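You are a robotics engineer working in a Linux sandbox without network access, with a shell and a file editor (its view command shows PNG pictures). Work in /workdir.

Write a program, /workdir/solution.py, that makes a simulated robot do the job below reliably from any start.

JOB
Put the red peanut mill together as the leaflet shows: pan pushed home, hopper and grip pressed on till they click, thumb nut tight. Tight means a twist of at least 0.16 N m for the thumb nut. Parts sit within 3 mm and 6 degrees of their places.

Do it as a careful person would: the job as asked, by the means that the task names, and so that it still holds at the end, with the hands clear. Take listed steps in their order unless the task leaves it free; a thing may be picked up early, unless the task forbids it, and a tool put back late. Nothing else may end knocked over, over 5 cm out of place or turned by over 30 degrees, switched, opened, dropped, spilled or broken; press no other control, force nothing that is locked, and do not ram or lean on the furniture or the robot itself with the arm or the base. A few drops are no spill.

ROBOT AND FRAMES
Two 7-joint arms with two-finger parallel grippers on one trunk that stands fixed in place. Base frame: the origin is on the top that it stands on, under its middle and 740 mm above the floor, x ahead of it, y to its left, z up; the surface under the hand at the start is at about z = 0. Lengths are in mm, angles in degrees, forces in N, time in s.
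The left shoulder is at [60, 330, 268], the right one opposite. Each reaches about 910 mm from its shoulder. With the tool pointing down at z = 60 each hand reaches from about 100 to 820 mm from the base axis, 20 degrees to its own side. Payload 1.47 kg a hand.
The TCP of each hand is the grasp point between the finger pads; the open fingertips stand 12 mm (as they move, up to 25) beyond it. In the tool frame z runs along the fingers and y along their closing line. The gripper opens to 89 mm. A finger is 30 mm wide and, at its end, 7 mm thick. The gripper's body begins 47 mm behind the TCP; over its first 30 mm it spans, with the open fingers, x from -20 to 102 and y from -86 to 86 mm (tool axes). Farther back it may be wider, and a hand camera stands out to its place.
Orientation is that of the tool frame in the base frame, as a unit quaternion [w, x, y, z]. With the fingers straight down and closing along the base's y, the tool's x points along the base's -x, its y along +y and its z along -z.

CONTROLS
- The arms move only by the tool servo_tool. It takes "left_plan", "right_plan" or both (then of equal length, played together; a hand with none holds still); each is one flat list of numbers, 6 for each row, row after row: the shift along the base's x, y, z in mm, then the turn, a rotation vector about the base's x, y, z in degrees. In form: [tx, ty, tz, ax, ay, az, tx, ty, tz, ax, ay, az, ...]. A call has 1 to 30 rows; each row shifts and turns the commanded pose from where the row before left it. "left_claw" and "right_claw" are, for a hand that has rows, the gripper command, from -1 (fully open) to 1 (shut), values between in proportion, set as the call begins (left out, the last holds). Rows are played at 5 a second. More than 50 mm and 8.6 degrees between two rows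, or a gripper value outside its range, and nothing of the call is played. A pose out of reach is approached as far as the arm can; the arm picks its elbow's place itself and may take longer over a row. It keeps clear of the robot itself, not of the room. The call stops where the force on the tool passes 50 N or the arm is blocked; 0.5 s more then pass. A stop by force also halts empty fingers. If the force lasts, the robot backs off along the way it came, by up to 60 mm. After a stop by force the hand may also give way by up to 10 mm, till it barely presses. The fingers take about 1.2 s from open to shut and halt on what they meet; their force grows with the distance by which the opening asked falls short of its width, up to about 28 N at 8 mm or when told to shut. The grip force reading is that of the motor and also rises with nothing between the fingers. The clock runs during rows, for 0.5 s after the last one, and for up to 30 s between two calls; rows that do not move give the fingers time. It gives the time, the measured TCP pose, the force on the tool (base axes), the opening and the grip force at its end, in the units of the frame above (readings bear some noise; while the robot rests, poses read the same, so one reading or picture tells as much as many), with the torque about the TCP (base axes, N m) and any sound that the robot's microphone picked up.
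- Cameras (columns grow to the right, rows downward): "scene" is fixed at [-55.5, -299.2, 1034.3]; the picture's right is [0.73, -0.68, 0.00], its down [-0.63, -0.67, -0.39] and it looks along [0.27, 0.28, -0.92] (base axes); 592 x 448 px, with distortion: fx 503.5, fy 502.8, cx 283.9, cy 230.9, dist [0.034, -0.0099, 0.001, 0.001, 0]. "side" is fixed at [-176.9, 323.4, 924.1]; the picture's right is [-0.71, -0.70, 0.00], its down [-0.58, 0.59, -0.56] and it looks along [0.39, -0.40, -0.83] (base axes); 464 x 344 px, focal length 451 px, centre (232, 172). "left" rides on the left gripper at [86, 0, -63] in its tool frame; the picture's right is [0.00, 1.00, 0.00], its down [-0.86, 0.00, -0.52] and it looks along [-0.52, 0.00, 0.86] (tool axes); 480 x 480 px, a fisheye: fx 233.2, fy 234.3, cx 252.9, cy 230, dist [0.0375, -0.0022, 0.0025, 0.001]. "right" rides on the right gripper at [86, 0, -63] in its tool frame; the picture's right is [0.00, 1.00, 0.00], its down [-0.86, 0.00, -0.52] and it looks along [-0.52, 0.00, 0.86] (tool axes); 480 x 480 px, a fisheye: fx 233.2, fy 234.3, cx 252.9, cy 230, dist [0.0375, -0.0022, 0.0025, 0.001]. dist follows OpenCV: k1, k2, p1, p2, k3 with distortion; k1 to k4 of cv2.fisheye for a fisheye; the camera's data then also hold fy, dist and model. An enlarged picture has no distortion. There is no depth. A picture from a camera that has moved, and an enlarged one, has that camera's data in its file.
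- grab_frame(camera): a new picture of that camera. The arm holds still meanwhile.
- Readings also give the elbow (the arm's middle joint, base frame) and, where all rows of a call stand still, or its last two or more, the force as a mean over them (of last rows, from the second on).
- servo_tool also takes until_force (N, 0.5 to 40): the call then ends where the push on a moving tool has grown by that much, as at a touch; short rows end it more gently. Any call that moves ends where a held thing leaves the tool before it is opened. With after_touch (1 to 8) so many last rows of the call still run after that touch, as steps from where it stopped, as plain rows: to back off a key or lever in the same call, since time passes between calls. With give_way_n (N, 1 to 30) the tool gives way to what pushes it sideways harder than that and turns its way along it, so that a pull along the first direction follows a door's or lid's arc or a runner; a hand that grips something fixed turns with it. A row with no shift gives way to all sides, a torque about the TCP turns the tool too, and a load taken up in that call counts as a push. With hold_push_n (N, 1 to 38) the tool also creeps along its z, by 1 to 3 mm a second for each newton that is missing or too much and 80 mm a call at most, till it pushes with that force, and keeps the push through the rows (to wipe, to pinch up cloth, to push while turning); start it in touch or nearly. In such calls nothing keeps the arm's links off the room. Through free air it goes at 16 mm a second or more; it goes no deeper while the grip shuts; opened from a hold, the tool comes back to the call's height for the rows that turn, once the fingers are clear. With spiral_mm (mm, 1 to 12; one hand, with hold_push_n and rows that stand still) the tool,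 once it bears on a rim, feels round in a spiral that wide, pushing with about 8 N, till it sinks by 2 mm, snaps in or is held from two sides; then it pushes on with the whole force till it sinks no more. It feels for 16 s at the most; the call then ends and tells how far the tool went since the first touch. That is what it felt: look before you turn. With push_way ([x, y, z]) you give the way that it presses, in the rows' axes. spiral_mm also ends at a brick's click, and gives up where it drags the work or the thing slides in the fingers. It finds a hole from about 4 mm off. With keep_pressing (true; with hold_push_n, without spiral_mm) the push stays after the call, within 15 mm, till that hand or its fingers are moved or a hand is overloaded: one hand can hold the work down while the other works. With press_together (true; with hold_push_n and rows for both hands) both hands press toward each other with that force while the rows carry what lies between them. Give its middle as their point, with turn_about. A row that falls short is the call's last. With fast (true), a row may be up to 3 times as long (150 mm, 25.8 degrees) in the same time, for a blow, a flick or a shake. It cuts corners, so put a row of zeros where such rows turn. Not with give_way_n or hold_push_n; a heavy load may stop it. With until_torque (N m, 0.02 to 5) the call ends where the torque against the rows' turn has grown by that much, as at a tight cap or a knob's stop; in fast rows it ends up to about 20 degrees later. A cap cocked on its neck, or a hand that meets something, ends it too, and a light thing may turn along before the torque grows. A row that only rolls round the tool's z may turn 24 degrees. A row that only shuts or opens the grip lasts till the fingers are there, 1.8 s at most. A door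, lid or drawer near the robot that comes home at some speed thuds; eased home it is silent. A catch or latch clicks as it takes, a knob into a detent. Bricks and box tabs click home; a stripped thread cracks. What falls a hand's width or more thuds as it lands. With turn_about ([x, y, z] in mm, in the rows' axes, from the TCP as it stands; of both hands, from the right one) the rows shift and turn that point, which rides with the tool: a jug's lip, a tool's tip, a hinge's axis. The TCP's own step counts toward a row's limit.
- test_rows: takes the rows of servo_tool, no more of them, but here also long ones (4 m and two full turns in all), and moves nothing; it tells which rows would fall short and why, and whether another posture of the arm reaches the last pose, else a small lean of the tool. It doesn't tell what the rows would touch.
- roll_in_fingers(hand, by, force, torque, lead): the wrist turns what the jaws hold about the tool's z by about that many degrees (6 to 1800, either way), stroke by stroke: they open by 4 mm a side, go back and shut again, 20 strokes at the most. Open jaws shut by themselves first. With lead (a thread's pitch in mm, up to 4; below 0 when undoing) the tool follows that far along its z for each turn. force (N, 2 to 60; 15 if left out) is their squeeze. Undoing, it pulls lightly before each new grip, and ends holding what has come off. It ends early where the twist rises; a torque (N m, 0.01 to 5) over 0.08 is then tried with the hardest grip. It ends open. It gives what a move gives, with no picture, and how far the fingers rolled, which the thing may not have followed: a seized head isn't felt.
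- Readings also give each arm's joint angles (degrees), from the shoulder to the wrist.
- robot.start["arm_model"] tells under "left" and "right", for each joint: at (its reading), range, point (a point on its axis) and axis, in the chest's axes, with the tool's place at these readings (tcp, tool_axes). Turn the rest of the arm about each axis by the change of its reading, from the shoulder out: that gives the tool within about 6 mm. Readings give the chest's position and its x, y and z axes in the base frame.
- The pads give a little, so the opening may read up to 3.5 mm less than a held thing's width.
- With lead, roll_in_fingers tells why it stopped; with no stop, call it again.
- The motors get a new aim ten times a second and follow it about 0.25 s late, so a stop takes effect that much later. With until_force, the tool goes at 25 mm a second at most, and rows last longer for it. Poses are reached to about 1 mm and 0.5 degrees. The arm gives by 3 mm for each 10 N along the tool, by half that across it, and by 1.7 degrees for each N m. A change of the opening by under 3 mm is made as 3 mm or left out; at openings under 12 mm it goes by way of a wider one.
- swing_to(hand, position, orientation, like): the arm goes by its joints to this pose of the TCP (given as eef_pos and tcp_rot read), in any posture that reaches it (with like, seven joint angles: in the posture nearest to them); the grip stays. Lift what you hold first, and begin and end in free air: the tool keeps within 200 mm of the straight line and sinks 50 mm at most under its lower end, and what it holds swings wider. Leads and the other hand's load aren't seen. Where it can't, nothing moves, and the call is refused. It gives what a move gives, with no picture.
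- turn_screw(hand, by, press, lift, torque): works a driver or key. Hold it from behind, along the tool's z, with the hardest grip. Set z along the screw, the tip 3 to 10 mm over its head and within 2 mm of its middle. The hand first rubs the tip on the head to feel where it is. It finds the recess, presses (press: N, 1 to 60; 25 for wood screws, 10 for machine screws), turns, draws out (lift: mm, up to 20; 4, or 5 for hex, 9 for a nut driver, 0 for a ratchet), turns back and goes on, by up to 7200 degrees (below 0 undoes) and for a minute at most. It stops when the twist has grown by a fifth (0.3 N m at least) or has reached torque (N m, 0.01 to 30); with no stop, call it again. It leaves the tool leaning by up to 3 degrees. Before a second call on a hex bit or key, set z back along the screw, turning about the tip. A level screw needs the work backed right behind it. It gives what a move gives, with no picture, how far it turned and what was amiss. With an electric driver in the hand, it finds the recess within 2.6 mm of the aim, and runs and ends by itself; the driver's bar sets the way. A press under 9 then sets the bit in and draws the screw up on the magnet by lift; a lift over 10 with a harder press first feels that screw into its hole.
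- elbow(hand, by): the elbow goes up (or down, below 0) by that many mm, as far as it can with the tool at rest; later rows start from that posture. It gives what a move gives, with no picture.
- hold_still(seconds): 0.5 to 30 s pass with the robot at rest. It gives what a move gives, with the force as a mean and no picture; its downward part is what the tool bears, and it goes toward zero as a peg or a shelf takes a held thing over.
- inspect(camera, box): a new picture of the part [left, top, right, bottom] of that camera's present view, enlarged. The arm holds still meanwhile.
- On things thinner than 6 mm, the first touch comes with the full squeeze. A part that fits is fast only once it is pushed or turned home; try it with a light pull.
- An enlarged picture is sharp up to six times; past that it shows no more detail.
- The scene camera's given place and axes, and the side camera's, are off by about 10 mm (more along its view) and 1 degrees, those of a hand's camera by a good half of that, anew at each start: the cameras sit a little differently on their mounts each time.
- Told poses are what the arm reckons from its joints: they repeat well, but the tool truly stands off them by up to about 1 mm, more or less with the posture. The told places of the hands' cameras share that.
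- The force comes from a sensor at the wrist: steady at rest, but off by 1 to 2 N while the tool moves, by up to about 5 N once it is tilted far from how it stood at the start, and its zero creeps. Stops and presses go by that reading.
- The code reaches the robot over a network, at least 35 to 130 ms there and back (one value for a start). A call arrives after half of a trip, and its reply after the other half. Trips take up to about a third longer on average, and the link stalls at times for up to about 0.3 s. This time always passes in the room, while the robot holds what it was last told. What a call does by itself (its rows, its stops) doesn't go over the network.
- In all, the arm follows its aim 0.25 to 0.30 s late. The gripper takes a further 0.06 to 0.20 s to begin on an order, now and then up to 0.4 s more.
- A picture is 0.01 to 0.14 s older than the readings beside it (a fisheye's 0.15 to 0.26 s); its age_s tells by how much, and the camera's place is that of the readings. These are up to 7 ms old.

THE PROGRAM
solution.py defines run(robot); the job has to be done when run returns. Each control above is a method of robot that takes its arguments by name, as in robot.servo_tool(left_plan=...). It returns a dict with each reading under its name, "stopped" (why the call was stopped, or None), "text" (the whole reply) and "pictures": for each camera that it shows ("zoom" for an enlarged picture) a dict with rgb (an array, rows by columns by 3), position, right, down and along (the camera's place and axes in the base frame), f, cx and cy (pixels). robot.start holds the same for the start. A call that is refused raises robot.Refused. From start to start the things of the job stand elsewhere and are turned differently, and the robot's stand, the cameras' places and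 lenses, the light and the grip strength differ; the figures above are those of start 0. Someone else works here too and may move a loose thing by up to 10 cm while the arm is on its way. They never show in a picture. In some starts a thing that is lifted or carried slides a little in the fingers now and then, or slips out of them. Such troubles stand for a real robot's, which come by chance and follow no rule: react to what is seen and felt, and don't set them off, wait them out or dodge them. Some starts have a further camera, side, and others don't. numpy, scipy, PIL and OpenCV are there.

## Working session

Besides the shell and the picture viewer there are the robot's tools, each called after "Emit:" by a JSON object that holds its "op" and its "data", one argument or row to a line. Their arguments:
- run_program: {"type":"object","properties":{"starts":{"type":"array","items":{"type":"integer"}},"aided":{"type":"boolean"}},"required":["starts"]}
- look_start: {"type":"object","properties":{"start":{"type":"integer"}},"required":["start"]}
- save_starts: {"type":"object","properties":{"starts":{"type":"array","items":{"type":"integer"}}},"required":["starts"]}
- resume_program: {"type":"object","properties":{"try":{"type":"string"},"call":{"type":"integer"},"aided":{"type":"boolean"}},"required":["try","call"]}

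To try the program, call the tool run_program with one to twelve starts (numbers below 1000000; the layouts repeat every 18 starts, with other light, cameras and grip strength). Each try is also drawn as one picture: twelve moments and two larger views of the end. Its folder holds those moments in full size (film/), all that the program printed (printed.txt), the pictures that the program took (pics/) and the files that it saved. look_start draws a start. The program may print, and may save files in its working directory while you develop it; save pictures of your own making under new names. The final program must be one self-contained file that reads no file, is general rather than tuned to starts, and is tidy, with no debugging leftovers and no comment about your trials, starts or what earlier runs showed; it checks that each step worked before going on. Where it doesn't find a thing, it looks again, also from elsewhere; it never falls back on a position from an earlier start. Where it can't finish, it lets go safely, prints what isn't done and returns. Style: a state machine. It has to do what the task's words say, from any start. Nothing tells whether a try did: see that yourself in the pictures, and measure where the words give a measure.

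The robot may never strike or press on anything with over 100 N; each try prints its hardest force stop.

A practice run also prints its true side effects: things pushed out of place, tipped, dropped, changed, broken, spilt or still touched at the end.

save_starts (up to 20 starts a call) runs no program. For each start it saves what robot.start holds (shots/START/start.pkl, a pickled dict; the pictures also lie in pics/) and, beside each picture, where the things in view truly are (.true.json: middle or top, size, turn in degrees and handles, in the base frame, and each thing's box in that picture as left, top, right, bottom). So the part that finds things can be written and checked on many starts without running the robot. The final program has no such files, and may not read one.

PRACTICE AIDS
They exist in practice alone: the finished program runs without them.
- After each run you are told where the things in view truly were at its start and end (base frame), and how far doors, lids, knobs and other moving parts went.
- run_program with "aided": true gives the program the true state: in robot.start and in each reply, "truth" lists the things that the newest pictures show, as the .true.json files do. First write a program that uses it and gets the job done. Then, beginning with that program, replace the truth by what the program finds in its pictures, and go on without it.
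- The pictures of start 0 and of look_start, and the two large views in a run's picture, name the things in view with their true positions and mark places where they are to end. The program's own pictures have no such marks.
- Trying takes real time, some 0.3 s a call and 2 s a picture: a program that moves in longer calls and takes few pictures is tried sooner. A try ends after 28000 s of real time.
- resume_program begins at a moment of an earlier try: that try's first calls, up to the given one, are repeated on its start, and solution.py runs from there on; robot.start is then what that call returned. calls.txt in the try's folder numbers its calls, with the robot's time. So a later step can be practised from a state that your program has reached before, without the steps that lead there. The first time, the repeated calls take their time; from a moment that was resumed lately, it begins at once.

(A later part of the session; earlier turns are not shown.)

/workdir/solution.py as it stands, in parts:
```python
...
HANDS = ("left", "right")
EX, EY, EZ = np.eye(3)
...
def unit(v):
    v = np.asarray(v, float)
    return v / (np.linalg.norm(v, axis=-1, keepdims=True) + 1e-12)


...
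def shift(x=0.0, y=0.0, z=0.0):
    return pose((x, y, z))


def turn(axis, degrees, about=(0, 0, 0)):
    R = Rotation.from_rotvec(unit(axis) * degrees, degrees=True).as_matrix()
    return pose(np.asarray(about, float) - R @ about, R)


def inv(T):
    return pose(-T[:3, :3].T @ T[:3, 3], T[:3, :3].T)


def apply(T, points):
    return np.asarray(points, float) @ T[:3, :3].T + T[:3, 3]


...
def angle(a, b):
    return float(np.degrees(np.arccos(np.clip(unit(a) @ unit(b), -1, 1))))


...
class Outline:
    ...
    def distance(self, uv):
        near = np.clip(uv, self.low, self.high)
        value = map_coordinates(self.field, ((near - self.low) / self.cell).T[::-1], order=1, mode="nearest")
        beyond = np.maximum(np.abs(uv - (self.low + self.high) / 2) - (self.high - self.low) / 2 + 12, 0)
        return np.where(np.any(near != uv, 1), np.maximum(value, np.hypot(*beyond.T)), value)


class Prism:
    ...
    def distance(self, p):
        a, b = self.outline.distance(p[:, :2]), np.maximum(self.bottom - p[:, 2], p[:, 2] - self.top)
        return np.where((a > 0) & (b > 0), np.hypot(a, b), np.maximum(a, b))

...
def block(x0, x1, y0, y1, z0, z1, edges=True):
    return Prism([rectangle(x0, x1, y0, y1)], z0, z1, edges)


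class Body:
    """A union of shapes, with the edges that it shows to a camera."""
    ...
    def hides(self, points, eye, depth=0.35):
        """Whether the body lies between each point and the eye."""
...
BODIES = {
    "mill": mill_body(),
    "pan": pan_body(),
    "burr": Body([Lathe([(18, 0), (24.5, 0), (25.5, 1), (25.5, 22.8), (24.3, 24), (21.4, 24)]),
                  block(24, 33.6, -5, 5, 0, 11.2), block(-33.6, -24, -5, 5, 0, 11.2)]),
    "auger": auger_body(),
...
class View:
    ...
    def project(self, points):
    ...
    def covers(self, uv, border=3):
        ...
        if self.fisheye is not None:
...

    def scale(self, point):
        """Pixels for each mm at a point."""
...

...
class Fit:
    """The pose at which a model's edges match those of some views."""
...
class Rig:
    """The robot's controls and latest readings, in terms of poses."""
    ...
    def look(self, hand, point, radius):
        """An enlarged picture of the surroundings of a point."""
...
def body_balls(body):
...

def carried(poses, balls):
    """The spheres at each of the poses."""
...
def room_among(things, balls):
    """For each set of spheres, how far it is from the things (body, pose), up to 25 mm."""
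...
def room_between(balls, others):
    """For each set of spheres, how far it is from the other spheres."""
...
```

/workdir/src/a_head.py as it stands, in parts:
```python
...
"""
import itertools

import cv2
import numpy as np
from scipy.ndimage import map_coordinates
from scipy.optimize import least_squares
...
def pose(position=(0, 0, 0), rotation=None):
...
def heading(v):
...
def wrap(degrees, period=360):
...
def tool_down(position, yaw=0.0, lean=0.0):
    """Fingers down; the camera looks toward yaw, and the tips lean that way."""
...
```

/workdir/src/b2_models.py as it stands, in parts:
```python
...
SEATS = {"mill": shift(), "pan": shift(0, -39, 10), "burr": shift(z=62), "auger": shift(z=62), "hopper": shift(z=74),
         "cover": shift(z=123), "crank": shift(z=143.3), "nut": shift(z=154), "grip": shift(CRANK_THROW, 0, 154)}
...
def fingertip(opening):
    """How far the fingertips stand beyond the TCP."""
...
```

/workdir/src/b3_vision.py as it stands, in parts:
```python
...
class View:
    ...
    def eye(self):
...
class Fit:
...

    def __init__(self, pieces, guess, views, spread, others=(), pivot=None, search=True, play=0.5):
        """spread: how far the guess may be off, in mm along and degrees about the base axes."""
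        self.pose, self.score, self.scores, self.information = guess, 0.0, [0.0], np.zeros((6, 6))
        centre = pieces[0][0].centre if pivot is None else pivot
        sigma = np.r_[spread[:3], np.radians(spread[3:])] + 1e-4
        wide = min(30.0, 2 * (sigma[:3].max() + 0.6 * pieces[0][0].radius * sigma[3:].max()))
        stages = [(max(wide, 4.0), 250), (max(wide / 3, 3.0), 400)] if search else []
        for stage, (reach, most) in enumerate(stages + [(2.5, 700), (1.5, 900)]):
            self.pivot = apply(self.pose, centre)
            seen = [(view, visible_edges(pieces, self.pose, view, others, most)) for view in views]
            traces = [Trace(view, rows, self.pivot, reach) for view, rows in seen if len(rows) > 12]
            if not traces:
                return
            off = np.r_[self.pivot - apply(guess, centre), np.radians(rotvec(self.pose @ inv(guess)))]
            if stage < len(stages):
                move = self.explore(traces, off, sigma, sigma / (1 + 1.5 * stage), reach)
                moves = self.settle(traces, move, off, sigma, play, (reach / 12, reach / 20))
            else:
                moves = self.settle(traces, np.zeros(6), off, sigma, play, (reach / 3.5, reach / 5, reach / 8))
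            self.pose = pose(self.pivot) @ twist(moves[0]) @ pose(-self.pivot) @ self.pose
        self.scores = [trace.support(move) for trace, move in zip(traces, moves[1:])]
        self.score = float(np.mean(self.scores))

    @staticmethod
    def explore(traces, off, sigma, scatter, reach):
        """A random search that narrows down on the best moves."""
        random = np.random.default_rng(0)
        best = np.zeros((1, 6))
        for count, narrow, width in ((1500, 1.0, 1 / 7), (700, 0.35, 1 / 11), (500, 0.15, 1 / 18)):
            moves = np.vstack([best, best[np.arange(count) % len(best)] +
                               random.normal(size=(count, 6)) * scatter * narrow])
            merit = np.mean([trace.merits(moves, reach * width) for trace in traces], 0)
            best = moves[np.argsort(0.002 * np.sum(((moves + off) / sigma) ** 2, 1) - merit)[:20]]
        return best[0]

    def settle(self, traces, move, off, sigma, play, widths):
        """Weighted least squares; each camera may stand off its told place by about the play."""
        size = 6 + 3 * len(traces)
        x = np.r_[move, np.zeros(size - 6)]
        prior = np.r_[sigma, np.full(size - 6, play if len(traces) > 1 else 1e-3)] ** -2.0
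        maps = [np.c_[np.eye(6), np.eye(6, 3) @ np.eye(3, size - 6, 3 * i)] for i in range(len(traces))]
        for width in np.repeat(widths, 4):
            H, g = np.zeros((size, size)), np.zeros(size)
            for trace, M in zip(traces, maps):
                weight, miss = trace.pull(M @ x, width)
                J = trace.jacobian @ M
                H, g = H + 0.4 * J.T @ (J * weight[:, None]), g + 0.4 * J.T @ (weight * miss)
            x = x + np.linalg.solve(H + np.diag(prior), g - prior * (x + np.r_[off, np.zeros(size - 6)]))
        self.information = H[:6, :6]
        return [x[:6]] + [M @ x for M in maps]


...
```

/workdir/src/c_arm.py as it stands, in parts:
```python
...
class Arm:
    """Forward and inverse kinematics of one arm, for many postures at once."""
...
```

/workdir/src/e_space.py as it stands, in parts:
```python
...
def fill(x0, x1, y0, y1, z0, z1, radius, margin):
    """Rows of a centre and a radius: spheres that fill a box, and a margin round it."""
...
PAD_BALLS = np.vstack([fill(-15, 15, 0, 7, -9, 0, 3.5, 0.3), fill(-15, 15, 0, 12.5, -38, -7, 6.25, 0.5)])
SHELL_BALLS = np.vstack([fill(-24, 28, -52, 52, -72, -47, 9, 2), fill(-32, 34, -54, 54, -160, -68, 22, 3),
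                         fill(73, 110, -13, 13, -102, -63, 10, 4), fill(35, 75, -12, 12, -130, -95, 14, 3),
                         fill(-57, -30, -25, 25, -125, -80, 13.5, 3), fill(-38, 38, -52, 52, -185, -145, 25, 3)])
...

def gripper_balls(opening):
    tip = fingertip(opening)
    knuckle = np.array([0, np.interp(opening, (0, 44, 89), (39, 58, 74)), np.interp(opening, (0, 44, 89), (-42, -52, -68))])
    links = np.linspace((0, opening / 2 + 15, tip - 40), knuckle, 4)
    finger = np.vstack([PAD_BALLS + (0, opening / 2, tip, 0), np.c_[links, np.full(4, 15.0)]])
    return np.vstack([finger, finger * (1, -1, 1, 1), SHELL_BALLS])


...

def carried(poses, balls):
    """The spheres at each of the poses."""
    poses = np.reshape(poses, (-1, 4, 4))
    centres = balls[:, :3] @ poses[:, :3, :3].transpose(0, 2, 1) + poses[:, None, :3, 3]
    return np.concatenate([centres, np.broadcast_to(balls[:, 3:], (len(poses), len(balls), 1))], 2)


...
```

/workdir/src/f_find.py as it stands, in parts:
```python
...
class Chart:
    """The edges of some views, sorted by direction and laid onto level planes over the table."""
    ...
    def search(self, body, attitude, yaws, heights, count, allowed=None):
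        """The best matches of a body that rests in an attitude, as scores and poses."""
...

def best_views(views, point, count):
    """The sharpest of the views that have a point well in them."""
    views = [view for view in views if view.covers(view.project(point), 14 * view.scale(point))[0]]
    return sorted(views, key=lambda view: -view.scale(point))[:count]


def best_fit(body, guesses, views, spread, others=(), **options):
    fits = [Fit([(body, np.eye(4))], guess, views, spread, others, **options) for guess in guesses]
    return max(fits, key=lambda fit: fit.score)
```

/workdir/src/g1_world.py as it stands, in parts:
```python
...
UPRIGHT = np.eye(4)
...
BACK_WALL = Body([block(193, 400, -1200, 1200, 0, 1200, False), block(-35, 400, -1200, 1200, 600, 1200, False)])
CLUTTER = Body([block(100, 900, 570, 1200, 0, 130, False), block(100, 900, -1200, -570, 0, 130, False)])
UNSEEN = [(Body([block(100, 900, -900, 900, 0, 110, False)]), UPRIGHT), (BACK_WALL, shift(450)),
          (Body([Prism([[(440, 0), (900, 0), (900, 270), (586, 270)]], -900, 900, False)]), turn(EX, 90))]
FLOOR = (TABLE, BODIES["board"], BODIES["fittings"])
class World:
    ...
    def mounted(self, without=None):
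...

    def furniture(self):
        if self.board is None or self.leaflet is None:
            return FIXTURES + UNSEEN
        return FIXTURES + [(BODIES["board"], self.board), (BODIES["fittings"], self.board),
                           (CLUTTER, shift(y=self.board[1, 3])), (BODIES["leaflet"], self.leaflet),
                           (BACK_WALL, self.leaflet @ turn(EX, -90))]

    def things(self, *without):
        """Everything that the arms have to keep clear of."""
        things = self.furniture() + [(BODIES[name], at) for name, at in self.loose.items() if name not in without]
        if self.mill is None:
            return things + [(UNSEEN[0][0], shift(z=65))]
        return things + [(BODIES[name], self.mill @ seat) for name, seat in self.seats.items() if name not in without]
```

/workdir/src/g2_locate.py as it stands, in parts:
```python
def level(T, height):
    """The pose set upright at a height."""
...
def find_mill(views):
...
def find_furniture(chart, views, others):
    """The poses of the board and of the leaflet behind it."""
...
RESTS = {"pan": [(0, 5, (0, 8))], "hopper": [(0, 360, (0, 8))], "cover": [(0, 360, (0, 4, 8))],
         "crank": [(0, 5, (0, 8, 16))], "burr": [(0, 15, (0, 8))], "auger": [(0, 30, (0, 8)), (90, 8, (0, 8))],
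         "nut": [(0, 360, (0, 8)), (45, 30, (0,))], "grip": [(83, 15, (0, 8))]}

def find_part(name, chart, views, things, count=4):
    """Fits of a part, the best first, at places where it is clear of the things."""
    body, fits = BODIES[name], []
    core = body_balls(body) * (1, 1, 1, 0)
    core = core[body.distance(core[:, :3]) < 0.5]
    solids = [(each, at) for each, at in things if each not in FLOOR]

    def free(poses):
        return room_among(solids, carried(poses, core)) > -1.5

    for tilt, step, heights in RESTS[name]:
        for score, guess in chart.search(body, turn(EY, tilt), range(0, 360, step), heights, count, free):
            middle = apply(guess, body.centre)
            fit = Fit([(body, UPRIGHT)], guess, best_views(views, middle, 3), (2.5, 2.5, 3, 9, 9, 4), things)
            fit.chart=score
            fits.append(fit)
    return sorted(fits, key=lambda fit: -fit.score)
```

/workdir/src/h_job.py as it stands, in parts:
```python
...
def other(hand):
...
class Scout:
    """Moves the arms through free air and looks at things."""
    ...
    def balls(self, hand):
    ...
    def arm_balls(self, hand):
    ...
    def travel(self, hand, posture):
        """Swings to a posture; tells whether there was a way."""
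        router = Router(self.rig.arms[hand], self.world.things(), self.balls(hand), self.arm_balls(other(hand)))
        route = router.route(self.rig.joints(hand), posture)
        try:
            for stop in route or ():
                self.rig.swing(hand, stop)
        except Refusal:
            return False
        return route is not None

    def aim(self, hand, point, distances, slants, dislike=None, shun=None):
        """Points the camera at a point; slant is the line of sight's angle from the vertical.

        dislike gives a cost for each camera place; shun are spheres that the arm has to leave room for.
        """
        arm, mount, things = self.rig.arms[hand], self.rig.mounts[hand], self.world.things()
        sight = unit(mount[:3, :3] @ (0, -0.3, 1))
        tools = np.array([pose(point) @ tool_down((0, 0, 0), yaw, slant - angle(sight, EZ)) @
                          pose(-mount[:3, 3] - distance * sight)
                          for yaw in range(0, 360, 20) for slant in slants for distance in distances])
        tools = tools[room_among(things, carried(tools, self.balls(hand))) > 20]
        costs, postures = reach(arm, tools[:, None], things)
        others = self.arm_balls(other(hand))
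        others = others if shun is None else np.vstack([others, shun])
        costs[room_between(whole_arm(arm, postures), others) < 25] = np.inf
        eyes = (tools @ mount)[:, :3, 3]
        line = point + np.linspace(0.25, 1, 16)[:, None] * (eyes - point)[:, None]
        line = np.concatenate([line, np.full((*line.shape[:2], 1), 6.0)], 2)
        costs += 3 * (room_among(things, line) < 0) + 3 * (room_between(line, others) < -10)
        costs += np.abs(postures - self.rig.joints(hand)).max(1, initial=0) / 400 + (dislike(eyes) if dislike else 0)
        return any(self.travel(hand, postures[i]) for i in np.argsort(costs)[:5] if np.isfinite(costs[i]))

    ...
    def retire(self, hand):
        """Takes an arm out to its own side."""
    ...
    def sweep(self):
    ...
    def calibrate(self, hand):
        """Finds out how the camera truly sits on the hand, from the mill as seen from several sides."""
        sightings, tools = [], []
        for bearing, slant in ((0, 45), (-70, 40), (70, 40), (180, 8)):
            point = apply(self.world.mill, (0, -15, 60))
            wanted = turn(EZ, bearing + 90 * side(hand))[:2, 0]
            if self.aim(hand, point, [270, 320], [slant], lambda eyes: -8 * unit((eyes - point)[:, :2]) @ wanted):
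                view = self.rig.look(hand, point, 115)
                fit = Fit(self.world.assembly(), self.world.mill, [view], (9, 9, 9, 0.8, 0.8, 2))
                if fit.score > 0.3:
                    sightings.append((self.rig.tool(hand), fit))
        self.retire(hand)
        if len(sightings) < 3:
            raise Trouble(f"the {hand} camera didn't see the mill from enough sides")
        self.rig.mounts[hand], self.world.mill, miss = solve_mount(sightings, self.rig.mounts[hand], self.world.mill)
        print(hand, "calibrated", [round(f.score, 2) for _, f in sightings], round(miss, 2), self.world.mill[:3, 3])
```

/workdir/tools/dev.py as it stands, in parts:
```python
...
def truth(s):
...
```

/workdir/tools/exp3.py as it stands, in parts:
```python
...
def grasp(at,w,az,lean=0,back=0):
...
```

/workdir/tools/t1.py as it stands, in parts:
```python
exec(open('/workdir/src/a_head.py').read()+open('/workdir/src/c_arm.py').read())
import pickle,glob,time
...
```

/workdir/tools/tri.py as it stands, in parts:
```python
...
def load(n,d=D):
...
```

View /workdir/view/a.png

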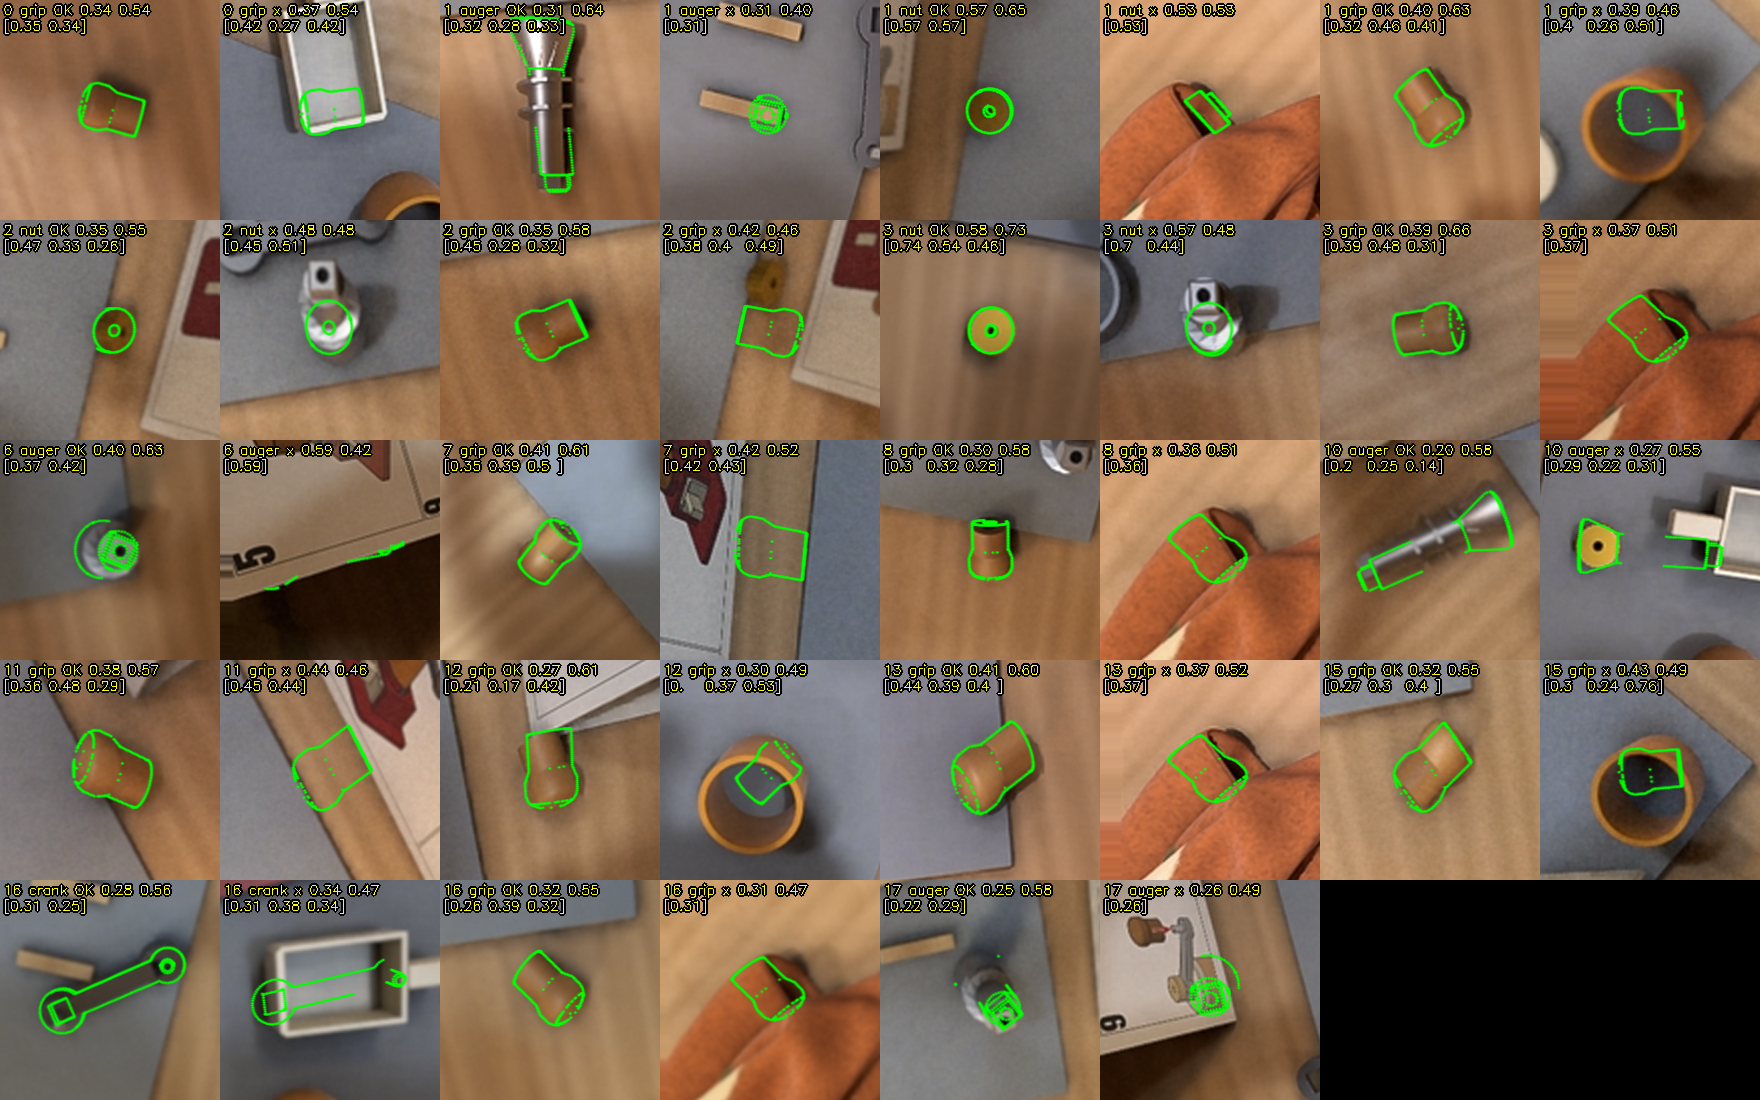

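```bash
cd /workdir && python3 - <<'E'
s=open('src/g2_locate.py').read()
i=s.index('def find_part')
s=s[:i]+'''def find_part(name, chart, views, world, count, shunned=()):
    """Fits of a part, the best first, at places that nothing else takes up."""
    body, things, fits = BODIES[name], world.things(name), []
    core = body_balls(body) * (1, 1, 1, 0)
    core = core[body.distance(core[:, :3]) < 0.5]
    solids = [(each, at) for each, at in things if each not in FLOOR]

    def free(poses):
        middles = (poses @ np.r_[body.centre, 1])[:, :3]
        taken = [np.linalg.norm(middles - point, axis=1) < 20 for point in shunned]
        for part, at in world.loose.items():
            inside = np.abs(apply(inv(at), middles) - BODIES[part].centre) < BODIES[part].high - BODIES[part].centre
            taken.append(inside.all(1) & (part != name))
        return (room_among(solids, carried(poses, core)) > -1.5) & ~np.any(taken, 0)

    for tilt, step, heights in RESTS[name]:
        for score, guess in chart.search(body, turn(EY, tilt), range(0, 360, step), heights, count, free):
            clear = best_views(views, apply(guess, body.centre), solids)
            fit = Fit([(body, UPRIGHT)], guess, clear, (2.5, 2.5, 3, 9, 9, 4), things)
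            fits.append((fit.score + score, fit))
    return [fit for _, fit in sorted(fits, key=lambda pair: -pair[0]) if fit.score > 0.15]
'''
open('src/g2_locate.py','w').write(s)
s=open('src/f_find.py').read()
i=s.index('def best_views'); j=s.index('def best_fit')
s=s[:i]+'''def best_views(views, point, things):
    """The three sharpest of the views that have a point well in sight."""
    def shows(view):
        hidden = any(body.hides(apply(inv(at), [point]), apply(inv(at), view.eye))[0] for body, at in things)
        return view.covers(view.project(point), 14 * view.scale(point))[0] and not hidden

    return sorted(filter(shows, views), key=lambda view: -view.scale(point))[:3]


'''+s[j:]
open('src/f_find.py','w').write(s)

s=open('src/g1_world.py').read()
s=s.replace("CLUTTER = Body([block(100, 900, 570, 1200, 0, 130, False), block(100, 900, -1200, -570, 0, 130, False)])",
"CLUTTER = Body([block(-90, 900, 570, 1200, 0, 130, False), block(-90, 900, -1200, -570, 0, 130, False)])")
i=s.index('UNSEEN ='); j=s.index('FLOOR =')
s=s[:i]+'''UNSEEN = [(BACK_WALL, shift(450)),
          (Body([Prism([[(440, 0), (900, 0), (900, 270), (586, 270)]], -900, 900, False)]), turn(EX, 90))]
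PARTS_TOP = 105.0
PARTS_LAYER = Body([block(60, 900, -900, 900, 0, PARTS_TOP, False)])
'''+s[j:]
i=s.index('    def things(')
s=s[:i]+'''    def things(self, without=None):
        """Everything that is known to stand on the bench."""
        loose = [(BODIES[name], at) for name, at in self.loose.items() if name != without]
        return self.furniture() + loose + self.mounted(without)

    def hazards(self):
        """What a swinging arm keeps clear of: it stays above any place where a part might lie."""
        if self.mill is None:
            return self.furniture() + [(PARTS_LAYER, UPRIGHT), (PARTS_LAYER, shift(z=70))]
        return self.things() + [(PARTS_LAYER, UPRIGHT)]
'''
open('src/g1_world.py','w').write(s)

s=open('src/h_job.py').read()
s=s.replace("self.world.things(), self.balls(hand)","self.world.hazards(), self.balls(hand)").replace("self.rig.mounts[hand], self.world.things()","self.rig.mounts[hand], self.world.hazards()")
s=s.replace('''        costs += 3 * (room_among(things, line) < 0) + 3 * (room_between(line, others) < -10)
''','''        screens = [(body, at) for body, at in things if body is not PARTS_LAYER]
        costs += 3 * (room_among(screens, line) < 0) + 3 * (room_between(line, others) < -10)
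''')
s=s.replace('''        print(hand, "calibrated", [round(f.score, 2) for _, f in sightings], round(miss, 2), self.world.mill[:3, 3])
''','')
s+='''
    def make_way(self, hand, point):
        """Takes the other arm aside if it is near a point that this hand is to go to."""
        if np.linalg.norm((self.arm_balls(other(hand))[7:, :2] - point[:2]), axis=1).min() < 280:
            self.retire(other(hand))

    def close_views(self, point, radius):
        """Two views of a point from different sides."""
        views, hand = [], HANDS[int(point[1] < 0)]
        self.make_way(hand, point)

        def dislike(eyes):
            return sum(6 * np.abs(unit((eyes - point)[:, :2]) @ unit((view.eye - point)[:2]) + 0.3) for view in views)

        for _ in range(2):
            if self.aim(hand, point, [215, 260], [22, 35], lambda eyes: dislike(eyes) + (eyes - point)[:, 2] / 60):
                views.append(self.rig.look(hand, point, radius))
        return views

    def examine(self, name, guess):
        """The part's pose if a close look finds it at about the guess."""
        body, point = BODIES[name], apply(guess, BODIES[name].centre)
        views = self.close_views(point, body.radius + 25)
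        self.debug(name,guess,views)
        chart = Chart(views, point[:2] + np.array([(-90, -90), (90, 90)]))
        guesses = [guess] + [fit.pose for fit in find_part(name, chart, views, self.world, 2)[:2]]
        fit = best_fit(body, guesses, views, (2, 2, 2, 7, 7, 4), self.world.things(name))
        print('   examine',name,np.round(fit.scores,2))
        return fit.pose if fit.score > 0.33 else None

    def locate(self, name, views, chart):
        """Looks closely at the places where the views seem to show the part; tells whether it was at one."""
        for fit in find_part(name, chart, views, self.world, 4)[:4]:
            found = self.examine(name, fit.pose)
            if found is not None:
                self.world.loose[name] = found
                return True
        return False
'''
open('src/h_job.py','w').write(s)
E
cat > tools/harness0.py <<'E'
import pickle,time
class Dev:
    def __init__(s,robot): s.r=robot; s.Refused=robot.Refused; s.start=robot.start; s.n=0
    def __getattr__(s,name):
        def f(**k):
            try: r=getattr(s.r,name)(**k)
            except s.Refused as e: print('   REFUSED',name,e,np.round(k.get('like',0))); raise
            s.n+=1
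            extra=[l for l in r['text'].split('\n') if not l.startswith(('left','right','chest','time','truth'))]
            if extra and name not in('grab_frame','inspect'): print('   >',s.n,name,[e[:120] for e in extra])
            if name=='swing_to':
                d=np.abs(np.array(r[k['hand']+'_joint angles'])-k['like']).max()
                if d>9: print('   POSTURE OFF',s.n,np.round(k['like']),r[k['hand']+'_joint angles'])
            return r
        return f
def run(robot):
    np.set_printoptions(precision=2,suppress=True); t=time.time()
    rig=Rig(Dev(robot)); world=World(); sc=Scout(rig,world); close=[]
    sc.debug=lambda n,g,vs: close.append((n,g,[(v.rgb,v.camera,v.focal,v.middle,[a for b,a in v.screens]) for v in vs]))
    shots=sc.sweep()
    def dump(): pickle.dump(dict(close=close,loose=world.loose,shots=[(h,T,v.rgb,v.focal,v.middle) for h,T,v in shots],mounts=rig.mounts,mill=world.mill,board=world.board,leaflet=world.leaflet),open('survey.pkl','wb'))
    views=[v for _,_,v in shots]
    world.mill=find_mill(views)
    for h in HANDS: sc.calibrate(h)
    for h,T,v in shots: v.camera=T@rig.mounts[h]
    chart=Chart(views); world.board,world.leaflet=find_furniture(chart,views,world.mounted()); dump()
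    for n in RESTS:
        if sc.locate(n,views,chart): print(n,apply(world.loose[n],BODIES[n].centre),round(angle(world.loose[n][:3,2],EZ)))
        else: print(n,'NOT FOUND')
        dump()
    print(time.time()-t)
E
cat src/*.py tools/harness0.py > solution.py
```

```text
(no output)
```

Emit:
{"op": "run_program", "data": {
  "starts": [2,10]
}}

```text
start 2: the program ran to its end; ended at 175 s after 113 calls; force stops 0; side effects: none; picture: runs/022_start2/film.png
truly, at the start (base frame, mm): peanut mill middle [285.0, 25.0, 90.0], turned -90.0 degrees; catch pan middle [205.0, 154.0, 26.0], turned 101.0 degrees; ring burr middle [301.0, -101.0, 20.0], turned -91.0 degrees; auger middle [392.0, -259.0, 54.0], turned 172.0 degrees; hopper cover middle [404.0, 283.0, 17.0], turned -101.0 degrees; crank middle [382.0, -208.0, 21.0], turned 0.0 degrees; hopper middle [254.0, 306.0, 36.0], turned -43.0 degrees; thumb nut middle [481.0, -86.0, 12.0], turned 55.0 degrees; crank grip middle [284.0, -336.0, 14.0], turned -63.0 degrees; mill leaflet middle [615.0, 66.0, 133.0], turned -91.0 degrees; mill board middle [335.0, 25.0, 12.0], turned -90.0 degrees
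truly, at the end (base frame, mm): peanut mill middle [285.0, 25.0, 90.0], turned -90.0 degrees; catch pan middle [205.0, 154.0, 26.0], turned 101.0 degrees; ring burr middle [301.0, -101.0, 20.0], turned -91.0 degrees; auger middle [392.0, -259.0, 54.0], turned 172.0 degrees; hopper cover middle [404.0, 283.0, 17.0], turned -101.0 degrees; crank middle [382.0, -208.0, 21.0], turned 0.0 degrees; hopper middle [254.0, 306.0, 36.0], turned -43.0 degrees; thumb nut middle [481.0, -86.0, 12.0], turned 55.0 degrees; crank grip middle [284.0, -336.0, 14.0], turned -63.0 degrees; mill board middle [335.0, 25.0, 12.0], turned -90.0 degrees
   examine pan [0.61 0.6 ]
pan [205.22 154.47  25.26] 0
   examine hopper [0.67 0.76]
hopper [254.54 306.1   36.61] 0
   examine cover [0.79 0.79]
cover [404.48 282.55  17.89] 0
   examine crank [0.58 0.4 ]
crank [ 381.7  -208.37   21.73] 0
   examine burr [0.62 0.55]
burr [ 301.19 -101.66   21.21] 0
   examine auger [0.54 0.47]
auger [ 391.78 -260.14   54.48] 0
   examine nut [0.65 0.65]
nut [481.95 -87.1   14.22] 48
   examine grip [0.55 0.56]
grip [ 283.73 -335.72   14.18] 83
163.40020322799683

start 10: the program ran to its end; ended at 158 s after 108 calls; force stops 0; side effects: none; picture: runs/022_start10/film.png
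truly, at the start (base frame, mm): peanut mill middle [243.0, 15.0, 90.0], turned -92.0 degrees; catch pan middle [301.0, 130.0, 26.0], turned 92.0 degrees; ring burr middle [375.0, -305.0, 19.0], turned 145.0 degrees; auger middle [180.0, -355.0, 15.0], turned 171.0 degrees; hopper cover middle [361.0, 328.0, 15.0], turned -46.0 degrees; crank middle [244.0, -139.0, 21.0], turned 155.0 degrees; hopper middle [290.0, 237.0, 36.0], turned 80.0 degrees; thumb nut middle [394.0, 155.0, 16.0], turned 35.0 degrees; crank grip middle [388.0, -143.0, 22.0], turned -99.0 degrees; mill leaflet middle [560.0, -25.0, 133.0], turned -90.0 degrees; mill board middle [292.0, 13.0, 12.0], turned -92.0 degrees
truly, at the end (base frame, mm): peanut mill middle [243.0, 15.0, 90.0], turned -92.0 degrees; catch pan middle [301.0, 130.0, 26.0], turned 92.0 degrees; ring burr middle [375.0, -305.0, 19.0], turned 145.0 degrees; auger middle [180.0, -355.0, 15.0], turned 171.0 degrees; hopper cover middle [361.0, 328.0, 15.0], turned -46.0 degrees; crank middle [244.0, -139.0, 21.0], turned 155.0 degrees; hopper middle [290.0, 237.0, 36.0], turned 80.0 degrees; thumb nut middle [394.0, 155.0, 16.0], turned 35.0 degrees; crank grip middle [388.0, -143.0, 22.0], turned -99.0 degrees; mill leaflet middle [560.0, -25.0, 133.0], turned -90.0 degrees; mill board middle [292.0, 13.0, 12.0], turned -92.0 degrees
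   examine pan [0.6  0.61]
pan [300.77 130.24  25.73] 0
   examine hopper [0.68 0.73]
hopper [290.48 237.14  36.58] 0
   examine cover [0.68 0.73]
cover [361.   328.1   16.24] 15
   examine crank [0.59 0.52]
crank [ 243.36 -139.11   21.96] 0
   examine burr [0.6  0.55]
burr [ 375.15 -304.74   20.5 ] 20
   examine auger [0.43 0.48]
auger [ 180.37 -354.65   16.56] 91
   examine nut [0.73 0.8 ]
nut [394.67 154.99  17.  ] 0
   examine grip [0.62 0.64]
grip [ 388.48 -142.52   22.39] 83
156.0810432434082
```

```bash
cd /workdir && python3 - <<'E'
s=open('src/b3_vision.py').read()
s=s.replace('''others=(), pivot=None, search=True, play=0.5):
        """spread: how far the guess may be off, in mm along and degrees about the base axes."""''','''others=(), pivot=None, play=0.5, frame=np.eye(4)):
        """spread: how far the guess may be off, in mm along and degrees about the axes of the frame."""''')
s=s.replace('''        stages = [(max(wide, 4.0), 250), (max(wide / 3, 3.0), 400)] if search else []
        for stage, (reach, most) in enumerate(stages + [(2.5, 700), (1.5, 900)]):
''','''        scatter = np.kron(np.eye(2), frame[:3, :3]) * sigma
        prior = np.linalg.inv(scatter @ scatter.T)
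        stages = (max(wide, 4.0), 250), (max(wide / 3, 3.0), 400), (2.5, 700), (1.5, 900)
        for stage, (reach, most) in enumerate(stages):
''')
s=s.replace('''            if stage < len(stages):
                move = self.explore(traces, off, sigma, sigma / (1 + 1.5 * stage), reach)
                moves = self.settle(traces, move, off, sigma, play, (reach / 12, reach / 20))
            else:
                moves = self.settle(traces, np.zeros(6), off, sigma, play,''','''            if stage < 2:
                move = self.explore(traces, off, prior, scatter / (1 + 1.5 * stage), reach)
                moves = self.settle(traces, move, off, prior, play, (reach / 12, reach / 20))
            else:
                moves = self.settle(traces, np.zeros(6), off, prior, play,''')
s=s.replace("def explore(traces, off, sigma, scatter, reach):","def explore(traces, off, prior, scatter, reach):")
s=s.replace("random.normal(size=(count, 6)) * scatter * narrow])","random.normal(size=(count, 6)) @ scatter.T * narrow])")
s=s.replace("0.002 * np.sum(((moves + off) / sigma) ** 2, 1)","0.002 * np.sum((moves + off) @ prior * (moves + off), 1)")
s=s.replace("def settle(self, traces, move, off, sigma, play, widths):","def settle(self, traces, move, off, prior, play, widths):")
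s=s.replace("        prior = np.r_[sigma, np.full(size - 6, play if len(traces) > 1 else 1e-3)] ** -2.0\n","        prior = block_diag(prior, np.eye(size - 6) / (play if len(traces) > 1 else 1e-3) ** 2)\n")
s=s.replace("H + np.diag(prior), g - prior * (x","H + prior, g - prior @ (x")
open('src/b3_vision.py','w').write(s)
s=open('src/a_head.py').read()
s=s.replace("from scipy.ndimage","from scipy.linalg import block_diag\nfrom scipy.ndimage").replace("import itertools\n","import functools\nimport itertools\nfrom collections import Counter, namedtuple\n")
open('src/a_head.py','w').write(s)
s=open('src/e_space.py').read()
i=s.index('def gripper_balls'); j=s.index('def carried')
s=s[:i]+'''def pad_balls(opening):
    pad = PAD_BALLS + (0, opening / 2, fingertip(opening), 0)
    return np.vstack([pad, pad * (1, -1, 1, 1)])


def shell_balls(opening):
    """The gripper behind its pads."""
    knuckle = [np.interp(opening, (0, 44, 89), values) for values in ((0, 0, 0), (39, 58, 74), (-42, -52, -68))]
    links = np.c_[np.linspace((0, opening / 2 + 15, fingertip(opening) - 40), knuckle, 4), np.full(4, 15.0)]
    return np.vstack([links, links * (1, -1, 1, 1), SHELL_BALLS])


def gripper_balls(opening):
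    return np.vstack([pad_balls(opening), shell_balls(opening)])


@functools.cache
def body_balls(body):
    balls = fill(*np.ravel([body.low, body.high], "F"), 5.5, 1)
    return balls[body.distance(balls[:, :3]) < 2]


'''+s[j:]
open('src/e_space.py','w').write(s)
E
git mv -k src/h_job.py src/h_scout.py 2>/dev/null || true; [ -f src/h_job.py ] && mv src/h_job.py src/h_scout.py
cat > src/i_plan.py <<'E'


# ---------------------------------------------------------------- choosing grasps and ways

ALL_ROUND = tuple(range(0, 360, 15))
GAPE = 14.0
LIFT = 128.0
ENTRY_HEIGHT = 184.0

# Where the pads may bear on a part: the contact's middle, its half height, the part's width there,
# the headings that the tool may take, and what it costs to hold the part there.
Hold = namedtuple("Hold", "middle span width headings cost")
HOLDS = {"pan": [Hold((0, -17, 22), 12, 14, (90, 270), 0), Hold((0, 14, 20), 15, 52, (90, 270), 0.3),
                 Hold((0, 38, 20), 15, 52, (90, 270), 0.6)],
         "burr": [Hold((0, 0, 12), 11, 51, ALL_ROUND, 0)],
         "auger": [Hold((0, 0, 69), 12, 18.8, ALL_ROUND, 0)],
         "hopper": [Hold((0, 0, 42), 14, 59, ALL_ROUND, 0)],
         "cover": [Hold((0, 0, 12), 4.5, 59, ALL_ROUND, 0)],
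         "crank": [Hold((0, 0, 5), 5, 29, ALL_ROUND, 0), Hold((33, 0, 5), 5, 14, (0, 180), 0.8)],
         "nut": [Hold((0, 0, 9.5), 5.5, 26.8, ALL_ROUND, 0)],
         "grip": [Hold((0, 0, 27), 3.5, 29, ALL_ROUND, 0)]}

# The turn about its axis after which a part fits again, and how far from its seat it is lined up.
PERIODS = {"pan": 360, "burr": 180, "auger": 15, "hopper": 15, "cover": 15, "crank": 360, "nut": 15, "grip": 15}
GATES = {"pan": (0, -82, 2), "burr": (0, 0, 18), "auger": (0, 0, 108), "hopper": (0, 0, 18), "cover": (0, 0, 34),
         "crank": (0, 0, 25), "nut": (0, 0, 16), "grip": (0, 0, 22)}

# Where the hand may leave a part, from its seat, and what that costs.
STOPS = {"pan": [((0, -short, 0), short / 30) for short in (0, 20, 40, 60)], "nut": [((0, 0, 9), 0)]}

# Where fingertips push a part home: the point, the direction, their opening and the tool's tilts.
PUSHES = {"pan": ((0, -30, 16), EY, 0, (-30, -15, 0, 15, 30, 45, 60)),
          "hopper": ((0, 0, 56), -EZ, 48, (0,)), "grip": ((0, 0, 38), -EZ, 0, (0,))}

Grasp = namedtuple("Grasp", "name pose width")
Option = namedtuple("Option", "cost hand posture way detail")


def grasp_table(name, hold):
    """Tool poses in the part's frame with their costs, and labels for those that share an attitude of the
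    tool and for those that differ only by a turn after which the part fits again."""
    line = np.linspace(-hold.span, hold.span, 21)
    poses, costs, cells, twins = [], [], [], []
    for kind, (lean, aside, depth) in enumerate(itertools.product(
            range(-165, 181, 15), (0, -7, 7, -13, 13), (0, 3, 4.5, 7, 11, 16, 24))):
        tool = tool_down((0, 0, 0), 0, lean) @ shift(aside, 0, depth)
        x, _, z = apply(inv(tool), np.outer(line, EZ)).T
        inside = np.min([15 - np.abs(x), -z, 38 + z], 0)
        borne = np.mean(np.clip(inside / 3, 0, 1)) * 2 * hold.span
        if borne > min(5.5, 0.9 * hold.span):
            for yaw in hold.headings:
                poses.append(pose(hold.middle) @ turn(EZ, yaw) @ tool @ shift(z=-fingertip(hold.width)))
                costs.append(hold.cost + 8 / borne + abs(aside) / 60 + depth / 100 + (lean > 0) * 0.2)
                cells.append(lean * 360 + yaw)
                twins.append(kind * 360 + yaw % PERIODS[name])
    return np.array(poses), np.array(costs), np.array(cells), np.array(twins)


def raised(poses, offsets):
    poses = np.array(poses, float)
    poses[..., :3, 3] += offsets
    return poses


def approach(tools):
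    """The ways down to some tool poses, the last stretch in the plane of the pads."""
    closing = tools[..., :3, 1]
    near = raised(tools, 50 * unit(EZ - closing[..., 2:] * closing))
    return np.stack([raised(near, EZ * (LIFT - near[..., 2, 3:] + tools[..., 2, 3:])), near, tools], -3)


def stations(ways, spacing=30.0):
    """Poses all along the ways, from their ends back."""
    yield ways[:, -1]
    for leg in reversed(range(ways.shape[1] - 1)):
        a, b = ways[:, leg + 1], ways[:, leg]
        count = int(np.ceil(np.linalg.norm((a - b)[:, :3, 3], axis=1).max(initial=0) / spacing))
        yield from (a + (b - a) * (i + 1) / count for i in range(count))


def tightness(costs, things, poses, balls, least, enough):
    """The costs, raised where the spheres come near the things at any of the poses."""
    extra = np.where(np.isfinite(costs), 0, np.inf)
    for at in poses:
        alive = np.flatnonzero(np.isfinite(extra))
        if len(alive):
            room = room_among(things, carried(at[alive], balls))
            near = (np.maximum(0, enough - room) / (enough - least)) ** 2
            extra[alive] = np.maximum(extra[alive], np.where(room < least, np.inf, near))
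    return costs + extra


def gripper_tightness(costs, things, ways, width, gape=GAPE):
    costs = tightness(costs, things, [ways[:, -1]], pad_balls(width), 1.0, 3.5)
    costs = tightness(costs, things, stations(ways), shell_balls(width + gape), 2, 12)
    return tightness(costs, things, stations(ways), pad_balls(width + gape), 1.5, 5)


def slant_cost(tools):
    """Fingers that point down are best; they never point upward."""
    down = -tools[:, 2, 2]
    return np.where(down > -0.2, 0.8 * (1 - down), np.inf)


class Planner:
    def __init__(self, arms, world):
        self.arms, self.world = arms, world

    def shared_reach(self, hand, ways, costs, cells, things):
        """The costs with the arm's strain, worked out once for each attitude of the tool."""
        alive = np.flatnonzero(np.isfinite(costs))
        _, first, back = np.unique(cells[alive], return_index=True, return_inverse=True)
        costs = costs.copy()
        costs[alive] += reach(self.arms[hand], ways[alive[first]], things)[0][back]
        return costs

    def options(self, hands, ways, costs, things, details, most=48):
        """The cheapest of some ways that an arm can follow."""
        best = np.argsort(costs)[:min(most, np.isfinite(costs).sum())]
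        found = [Option(costs[i] + strain, hand, posture, ways[i], details[i]) for hand in hands
                 for i, strain, posture in zip(best, *reach(self.arms[hand], ways[best], things)) if strain < np.inf]
        return sorted(found, key=lambda option: option.cost)

    def paths(self, name, spin=0.0):
        """The poses that a part goes through on its way into the mill, for each place where it may be left."""
        seat = self.world.seat(name) @ turn(EZ, spin)
        gate = seat @ pose(GATES[name])
        entry = raised(gate, EZ * (ENTRY_HEIGHT - gate[2, 3]))
        return [(self.world.mill @ np.array([entry, gate, seat @ pose(stop)]), cost)
                for stop, cost in STOPS.get(name, [((0, 0, 0), 0)])]

    def fitting_costs(self, name, path, grasps, width, things):
        """What it costs to bring a part along a path into the mill and to draw the hand away."""
        ways = path @ grasps[:, None]
        costs = slant_cost(ways[:, -1])
        if name == "nut":
            costs[(grasps[:, 2, 2] > -0.998) | (np.hypot(*grasps[:, :2, 3].T) > 2.5)] = np.inf
        if name == "pan":
            rest = [(body, at) for body, at in things if body is not BODIES["mill"]]
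            costs += tightness(np.zeros(1), rest, stations(path[None]), body_balls(BODIES[name]), 2, 6)
            costs = gripper_tightness(costs, things, approach(ways[:, -1]), width)
        return ways, gripper_tightness(costs, things, ways, width)

    def picks(self, name, things, direct):
        """Ways to pick a part up; if direct, only with grasps in which it can go into the mill."""
        body, place, found = BODIES[name], self.world.loose[name], []
        for hold in HOLDS[name]:
            grasps, costs, cells, twins = grasp_table(name, hold)
            ways, own = approach(place @ grasps), [(body, place)]
            costs = tightness(costs + slant_cost(ways[:, -1]), own, [ways[:, -1]], pad_balls(hold.width), -1.3, -1)
            costs = tightness(costs, own, stations(ways[:, 1:]), gripper_balls(hold.width + GAPE), 2, 4)
            costs = gripper_tightness(costs, things, ways, hold.width)
            useful = np.isin(twins, twins[np.isfinite(costs)])
            fittings = [(*self.fitting_costs(name, path, grasps[useful], hold.width, things), cost)
                        for path, cost in self.paths(name) if direct]
            for hand in HANDS:
                total = self.shared_reach(hand, ways, costs, cells, things)
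                if direct:
                    least = np.full(twins.max() + 1, np.inf)
                    for inward, each, cost in fittings:
                        each = np.where(np.isin(twins[useful], twins[np.isfinite(total)]), each + cost, np.inf)
                        np.minimum.at(least, twins[useful], self.shared_reach(hand, inward, each, cells[useful], things))
                    total = total + least[twins]
                order = np.argsort(total)
                order = order[np.sort(np.unique(cells[order], return_index=True)[1])]
                total = np.where(np.isfinite(total), total, np.inf)[order]
                found += self.options([hand], ways[order], total, things,
                                      [Grasp(name, grasp, hold.width) for grasp in grasps[order]], 12)
        return sorted(found, key=lambda option: option.cost)

    def fittings(self, hand, grasp):
        """Ways to bring the held part into the mill."""
        name, things, found = grasp.name, self.world.things(grasp.name), []
        spins = np.arange(0, 360, PERIODS[name])
        turned = np.array([turn(EZ, spin) for spin in spins])
        for path, cost in self.paths(name):
            ways, costs = self.fitting_costs(name, path, turned @ grasp.pose, grasp.width, things)
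            costs += cost + (name == "auger") * np.abs(wrap(spins, 90)) / 20
            found += self.options([hand], ways, costs, things, path @ turned[:, None])
        return sorted(found, key=lambda option: option.cost)
E
python3 - <<'E'
s=open('/workdir/src/g1_world.py').read()
s=s.replace('''    def furniture(self):''','''    def seat(self, name):
        """Where a part goes now: the crank follows the auger's square and the grip the crank's pin."""
        if name == "crank":
            return SEATS[name] @ turn(EZ, wrap(heading(self.seats["auger"][:3, 0]), 90))
        if name == "grip":
            return self.seats["crank"] @ inv(SEATS["crank"]) @ SEATS[name]
        return SEATS[name]

    def furniture(self):''')
open('/workdir/src/g1_world.py','w').write(s)
E
cat >> tools/dev.py <<'E'
ORDER=['pan','burr','auger','hopper','cover','crank','nut','grip']
def world_of(s):
    w=World(); tr=truth(s); w.mill,w.board,w.leaflet,w.loose=pickle.load(open(f'/workdir/shots/{s}/world.pkl','rb'))
    for n,T in w.loose.items():
        b=BODIES[n]
        if tr[n]['tilt']==0: T=level(T,0)
        T=T.copy(); T[:3,3]+=np.array(tr[n]['centre'])-apply(T,b.centre); w.loose[n]=T
    st=pickle.load(open(f'/workdir/shots/{s}/start.pkl','rb')); chest = pose(st["chest position"], np.array(st["chest axes"]).T)
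    return w,{h:Arm(st['arm_model'][h],chest) for h in HANDS}
def describe(G):
    z=G[:3,2]; y=G[:3,1]; yaw=heading(np.cross(y,EZ)); f=turn(EZ,yaw)[:3,0]
    return f"yaw {yaw:4.0f} lean {np.degrees(np.arctan2(z@f,-z[2])):4.0f} at {np.round(G[:3,3])}"
E
cat > tools/t_plan.py <<'E'
exec(open('/workdir/tools/dev.py').read())
for s in map(int,sys.argv[1:]):
    w,arms=world_of(s); P=Planner(arms,w)
    for n in ORDER:
        t=time.time(); o=P.picks(n,w.things(n),True); t=time.time()-t
        if o:
            f=P.fittings(o[0].hand,o[0].detail)
            print(f"{s:2d} {n:6s} {o[0].hand[0]} {o[0].cost:4.1f} w{o[0].detail.width:.0f} {describe(o[0].detail.pose)} fit {f[0].cost if f else -1:.1f} {(inv(w.mill@w.seat(n))@f[0].detail[-1])[1,3].round() if f and n=='pan' else ''} t{t:.0f}",flush=True)
        else:
            o=P.picks(n,w.things(n),False)
            print(f"{s:2d} {n:6s} NONE", f"{o[0].hand[0]} {o[0].cost:4.1f} {describe(o[0].detail.pose)}" if o else 'NO PICK',flush=True)
        w.loose.pop(n); w.seats[n]=SEATS[n]
E
python3 tools/t_plan.py 0 > /tmp/o1 2>&1 & python3 tools/t_plan.py 14 > /tmp/o2 2>&1; wait; cat /tmp/o1 /tmp/o2
```

```text
 0 pan    r  6.4 w52 yaw   90 lean  -15 at [-0.  3. 29.] fit 3.8 -60.0 t2
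 0 burr   NONE l  1.8 yaw -165 lean   15 at [ 4.  1. 29.]
 0 auger  r  1.7 w19 yaw  -15 lean   30 at [-9.  2. 84.] fit 0.3  t17
 0 hopper l  1.7 w59 yaw  135 lean   45 at [ 5. -5. 49.] fit 0.6  t33
 0 cover  l  2.8 w59 yaw  150 lean   15 at [-7.  4. 33.] fit 0.3  t10
 0 crank  r  2.1 w29 yaw  -15 lean    0 at [-0.  0. 26.] fit 0.1  t4
 0 nut    l  1.7 w27 yaw  -60 lean    0 at [-0.  0. 30.] fit 0.1  t10
 0 grip   r  4.4 w29 yaw   15 lean   90 at [-21.  -6.  27.] fit 1.6  t7
14 pan    r  5.0 w14 yaw   90 lean  -15 at [ -0. -19.  43.] fit 3.0 -40.0 t2
14 burr   NONE r  1.4 yaw  -60 lean   30 at [-1.  2. 31.]
14 auger  l  1.4 w19 yaw  165 lean    0 at [ 0. -0. 83.] fit 0.2  t17
14 hopper l  1.2 w59 yaw  150 lean    0 at [ 0. -0. 58.] fit 0.2  t34
14 cover  l  2.5 w59 yaw  165 lean    0 at [ 0. -0. 30.] fit 0.4  t10
14 crank  r  3.9 w29 yaw -150 lean   30 at [-0. -0. 30.] fit 0.4  t2
14 nut    r  1.9 w27 yaw -105 lean    0 at [ 0.  0. 30.] fit 0.1  t10
14 grip   r  6.4 w29 yaw   15 lean   15 at [-16.  -4.  41.] fit 0.2  t7
```

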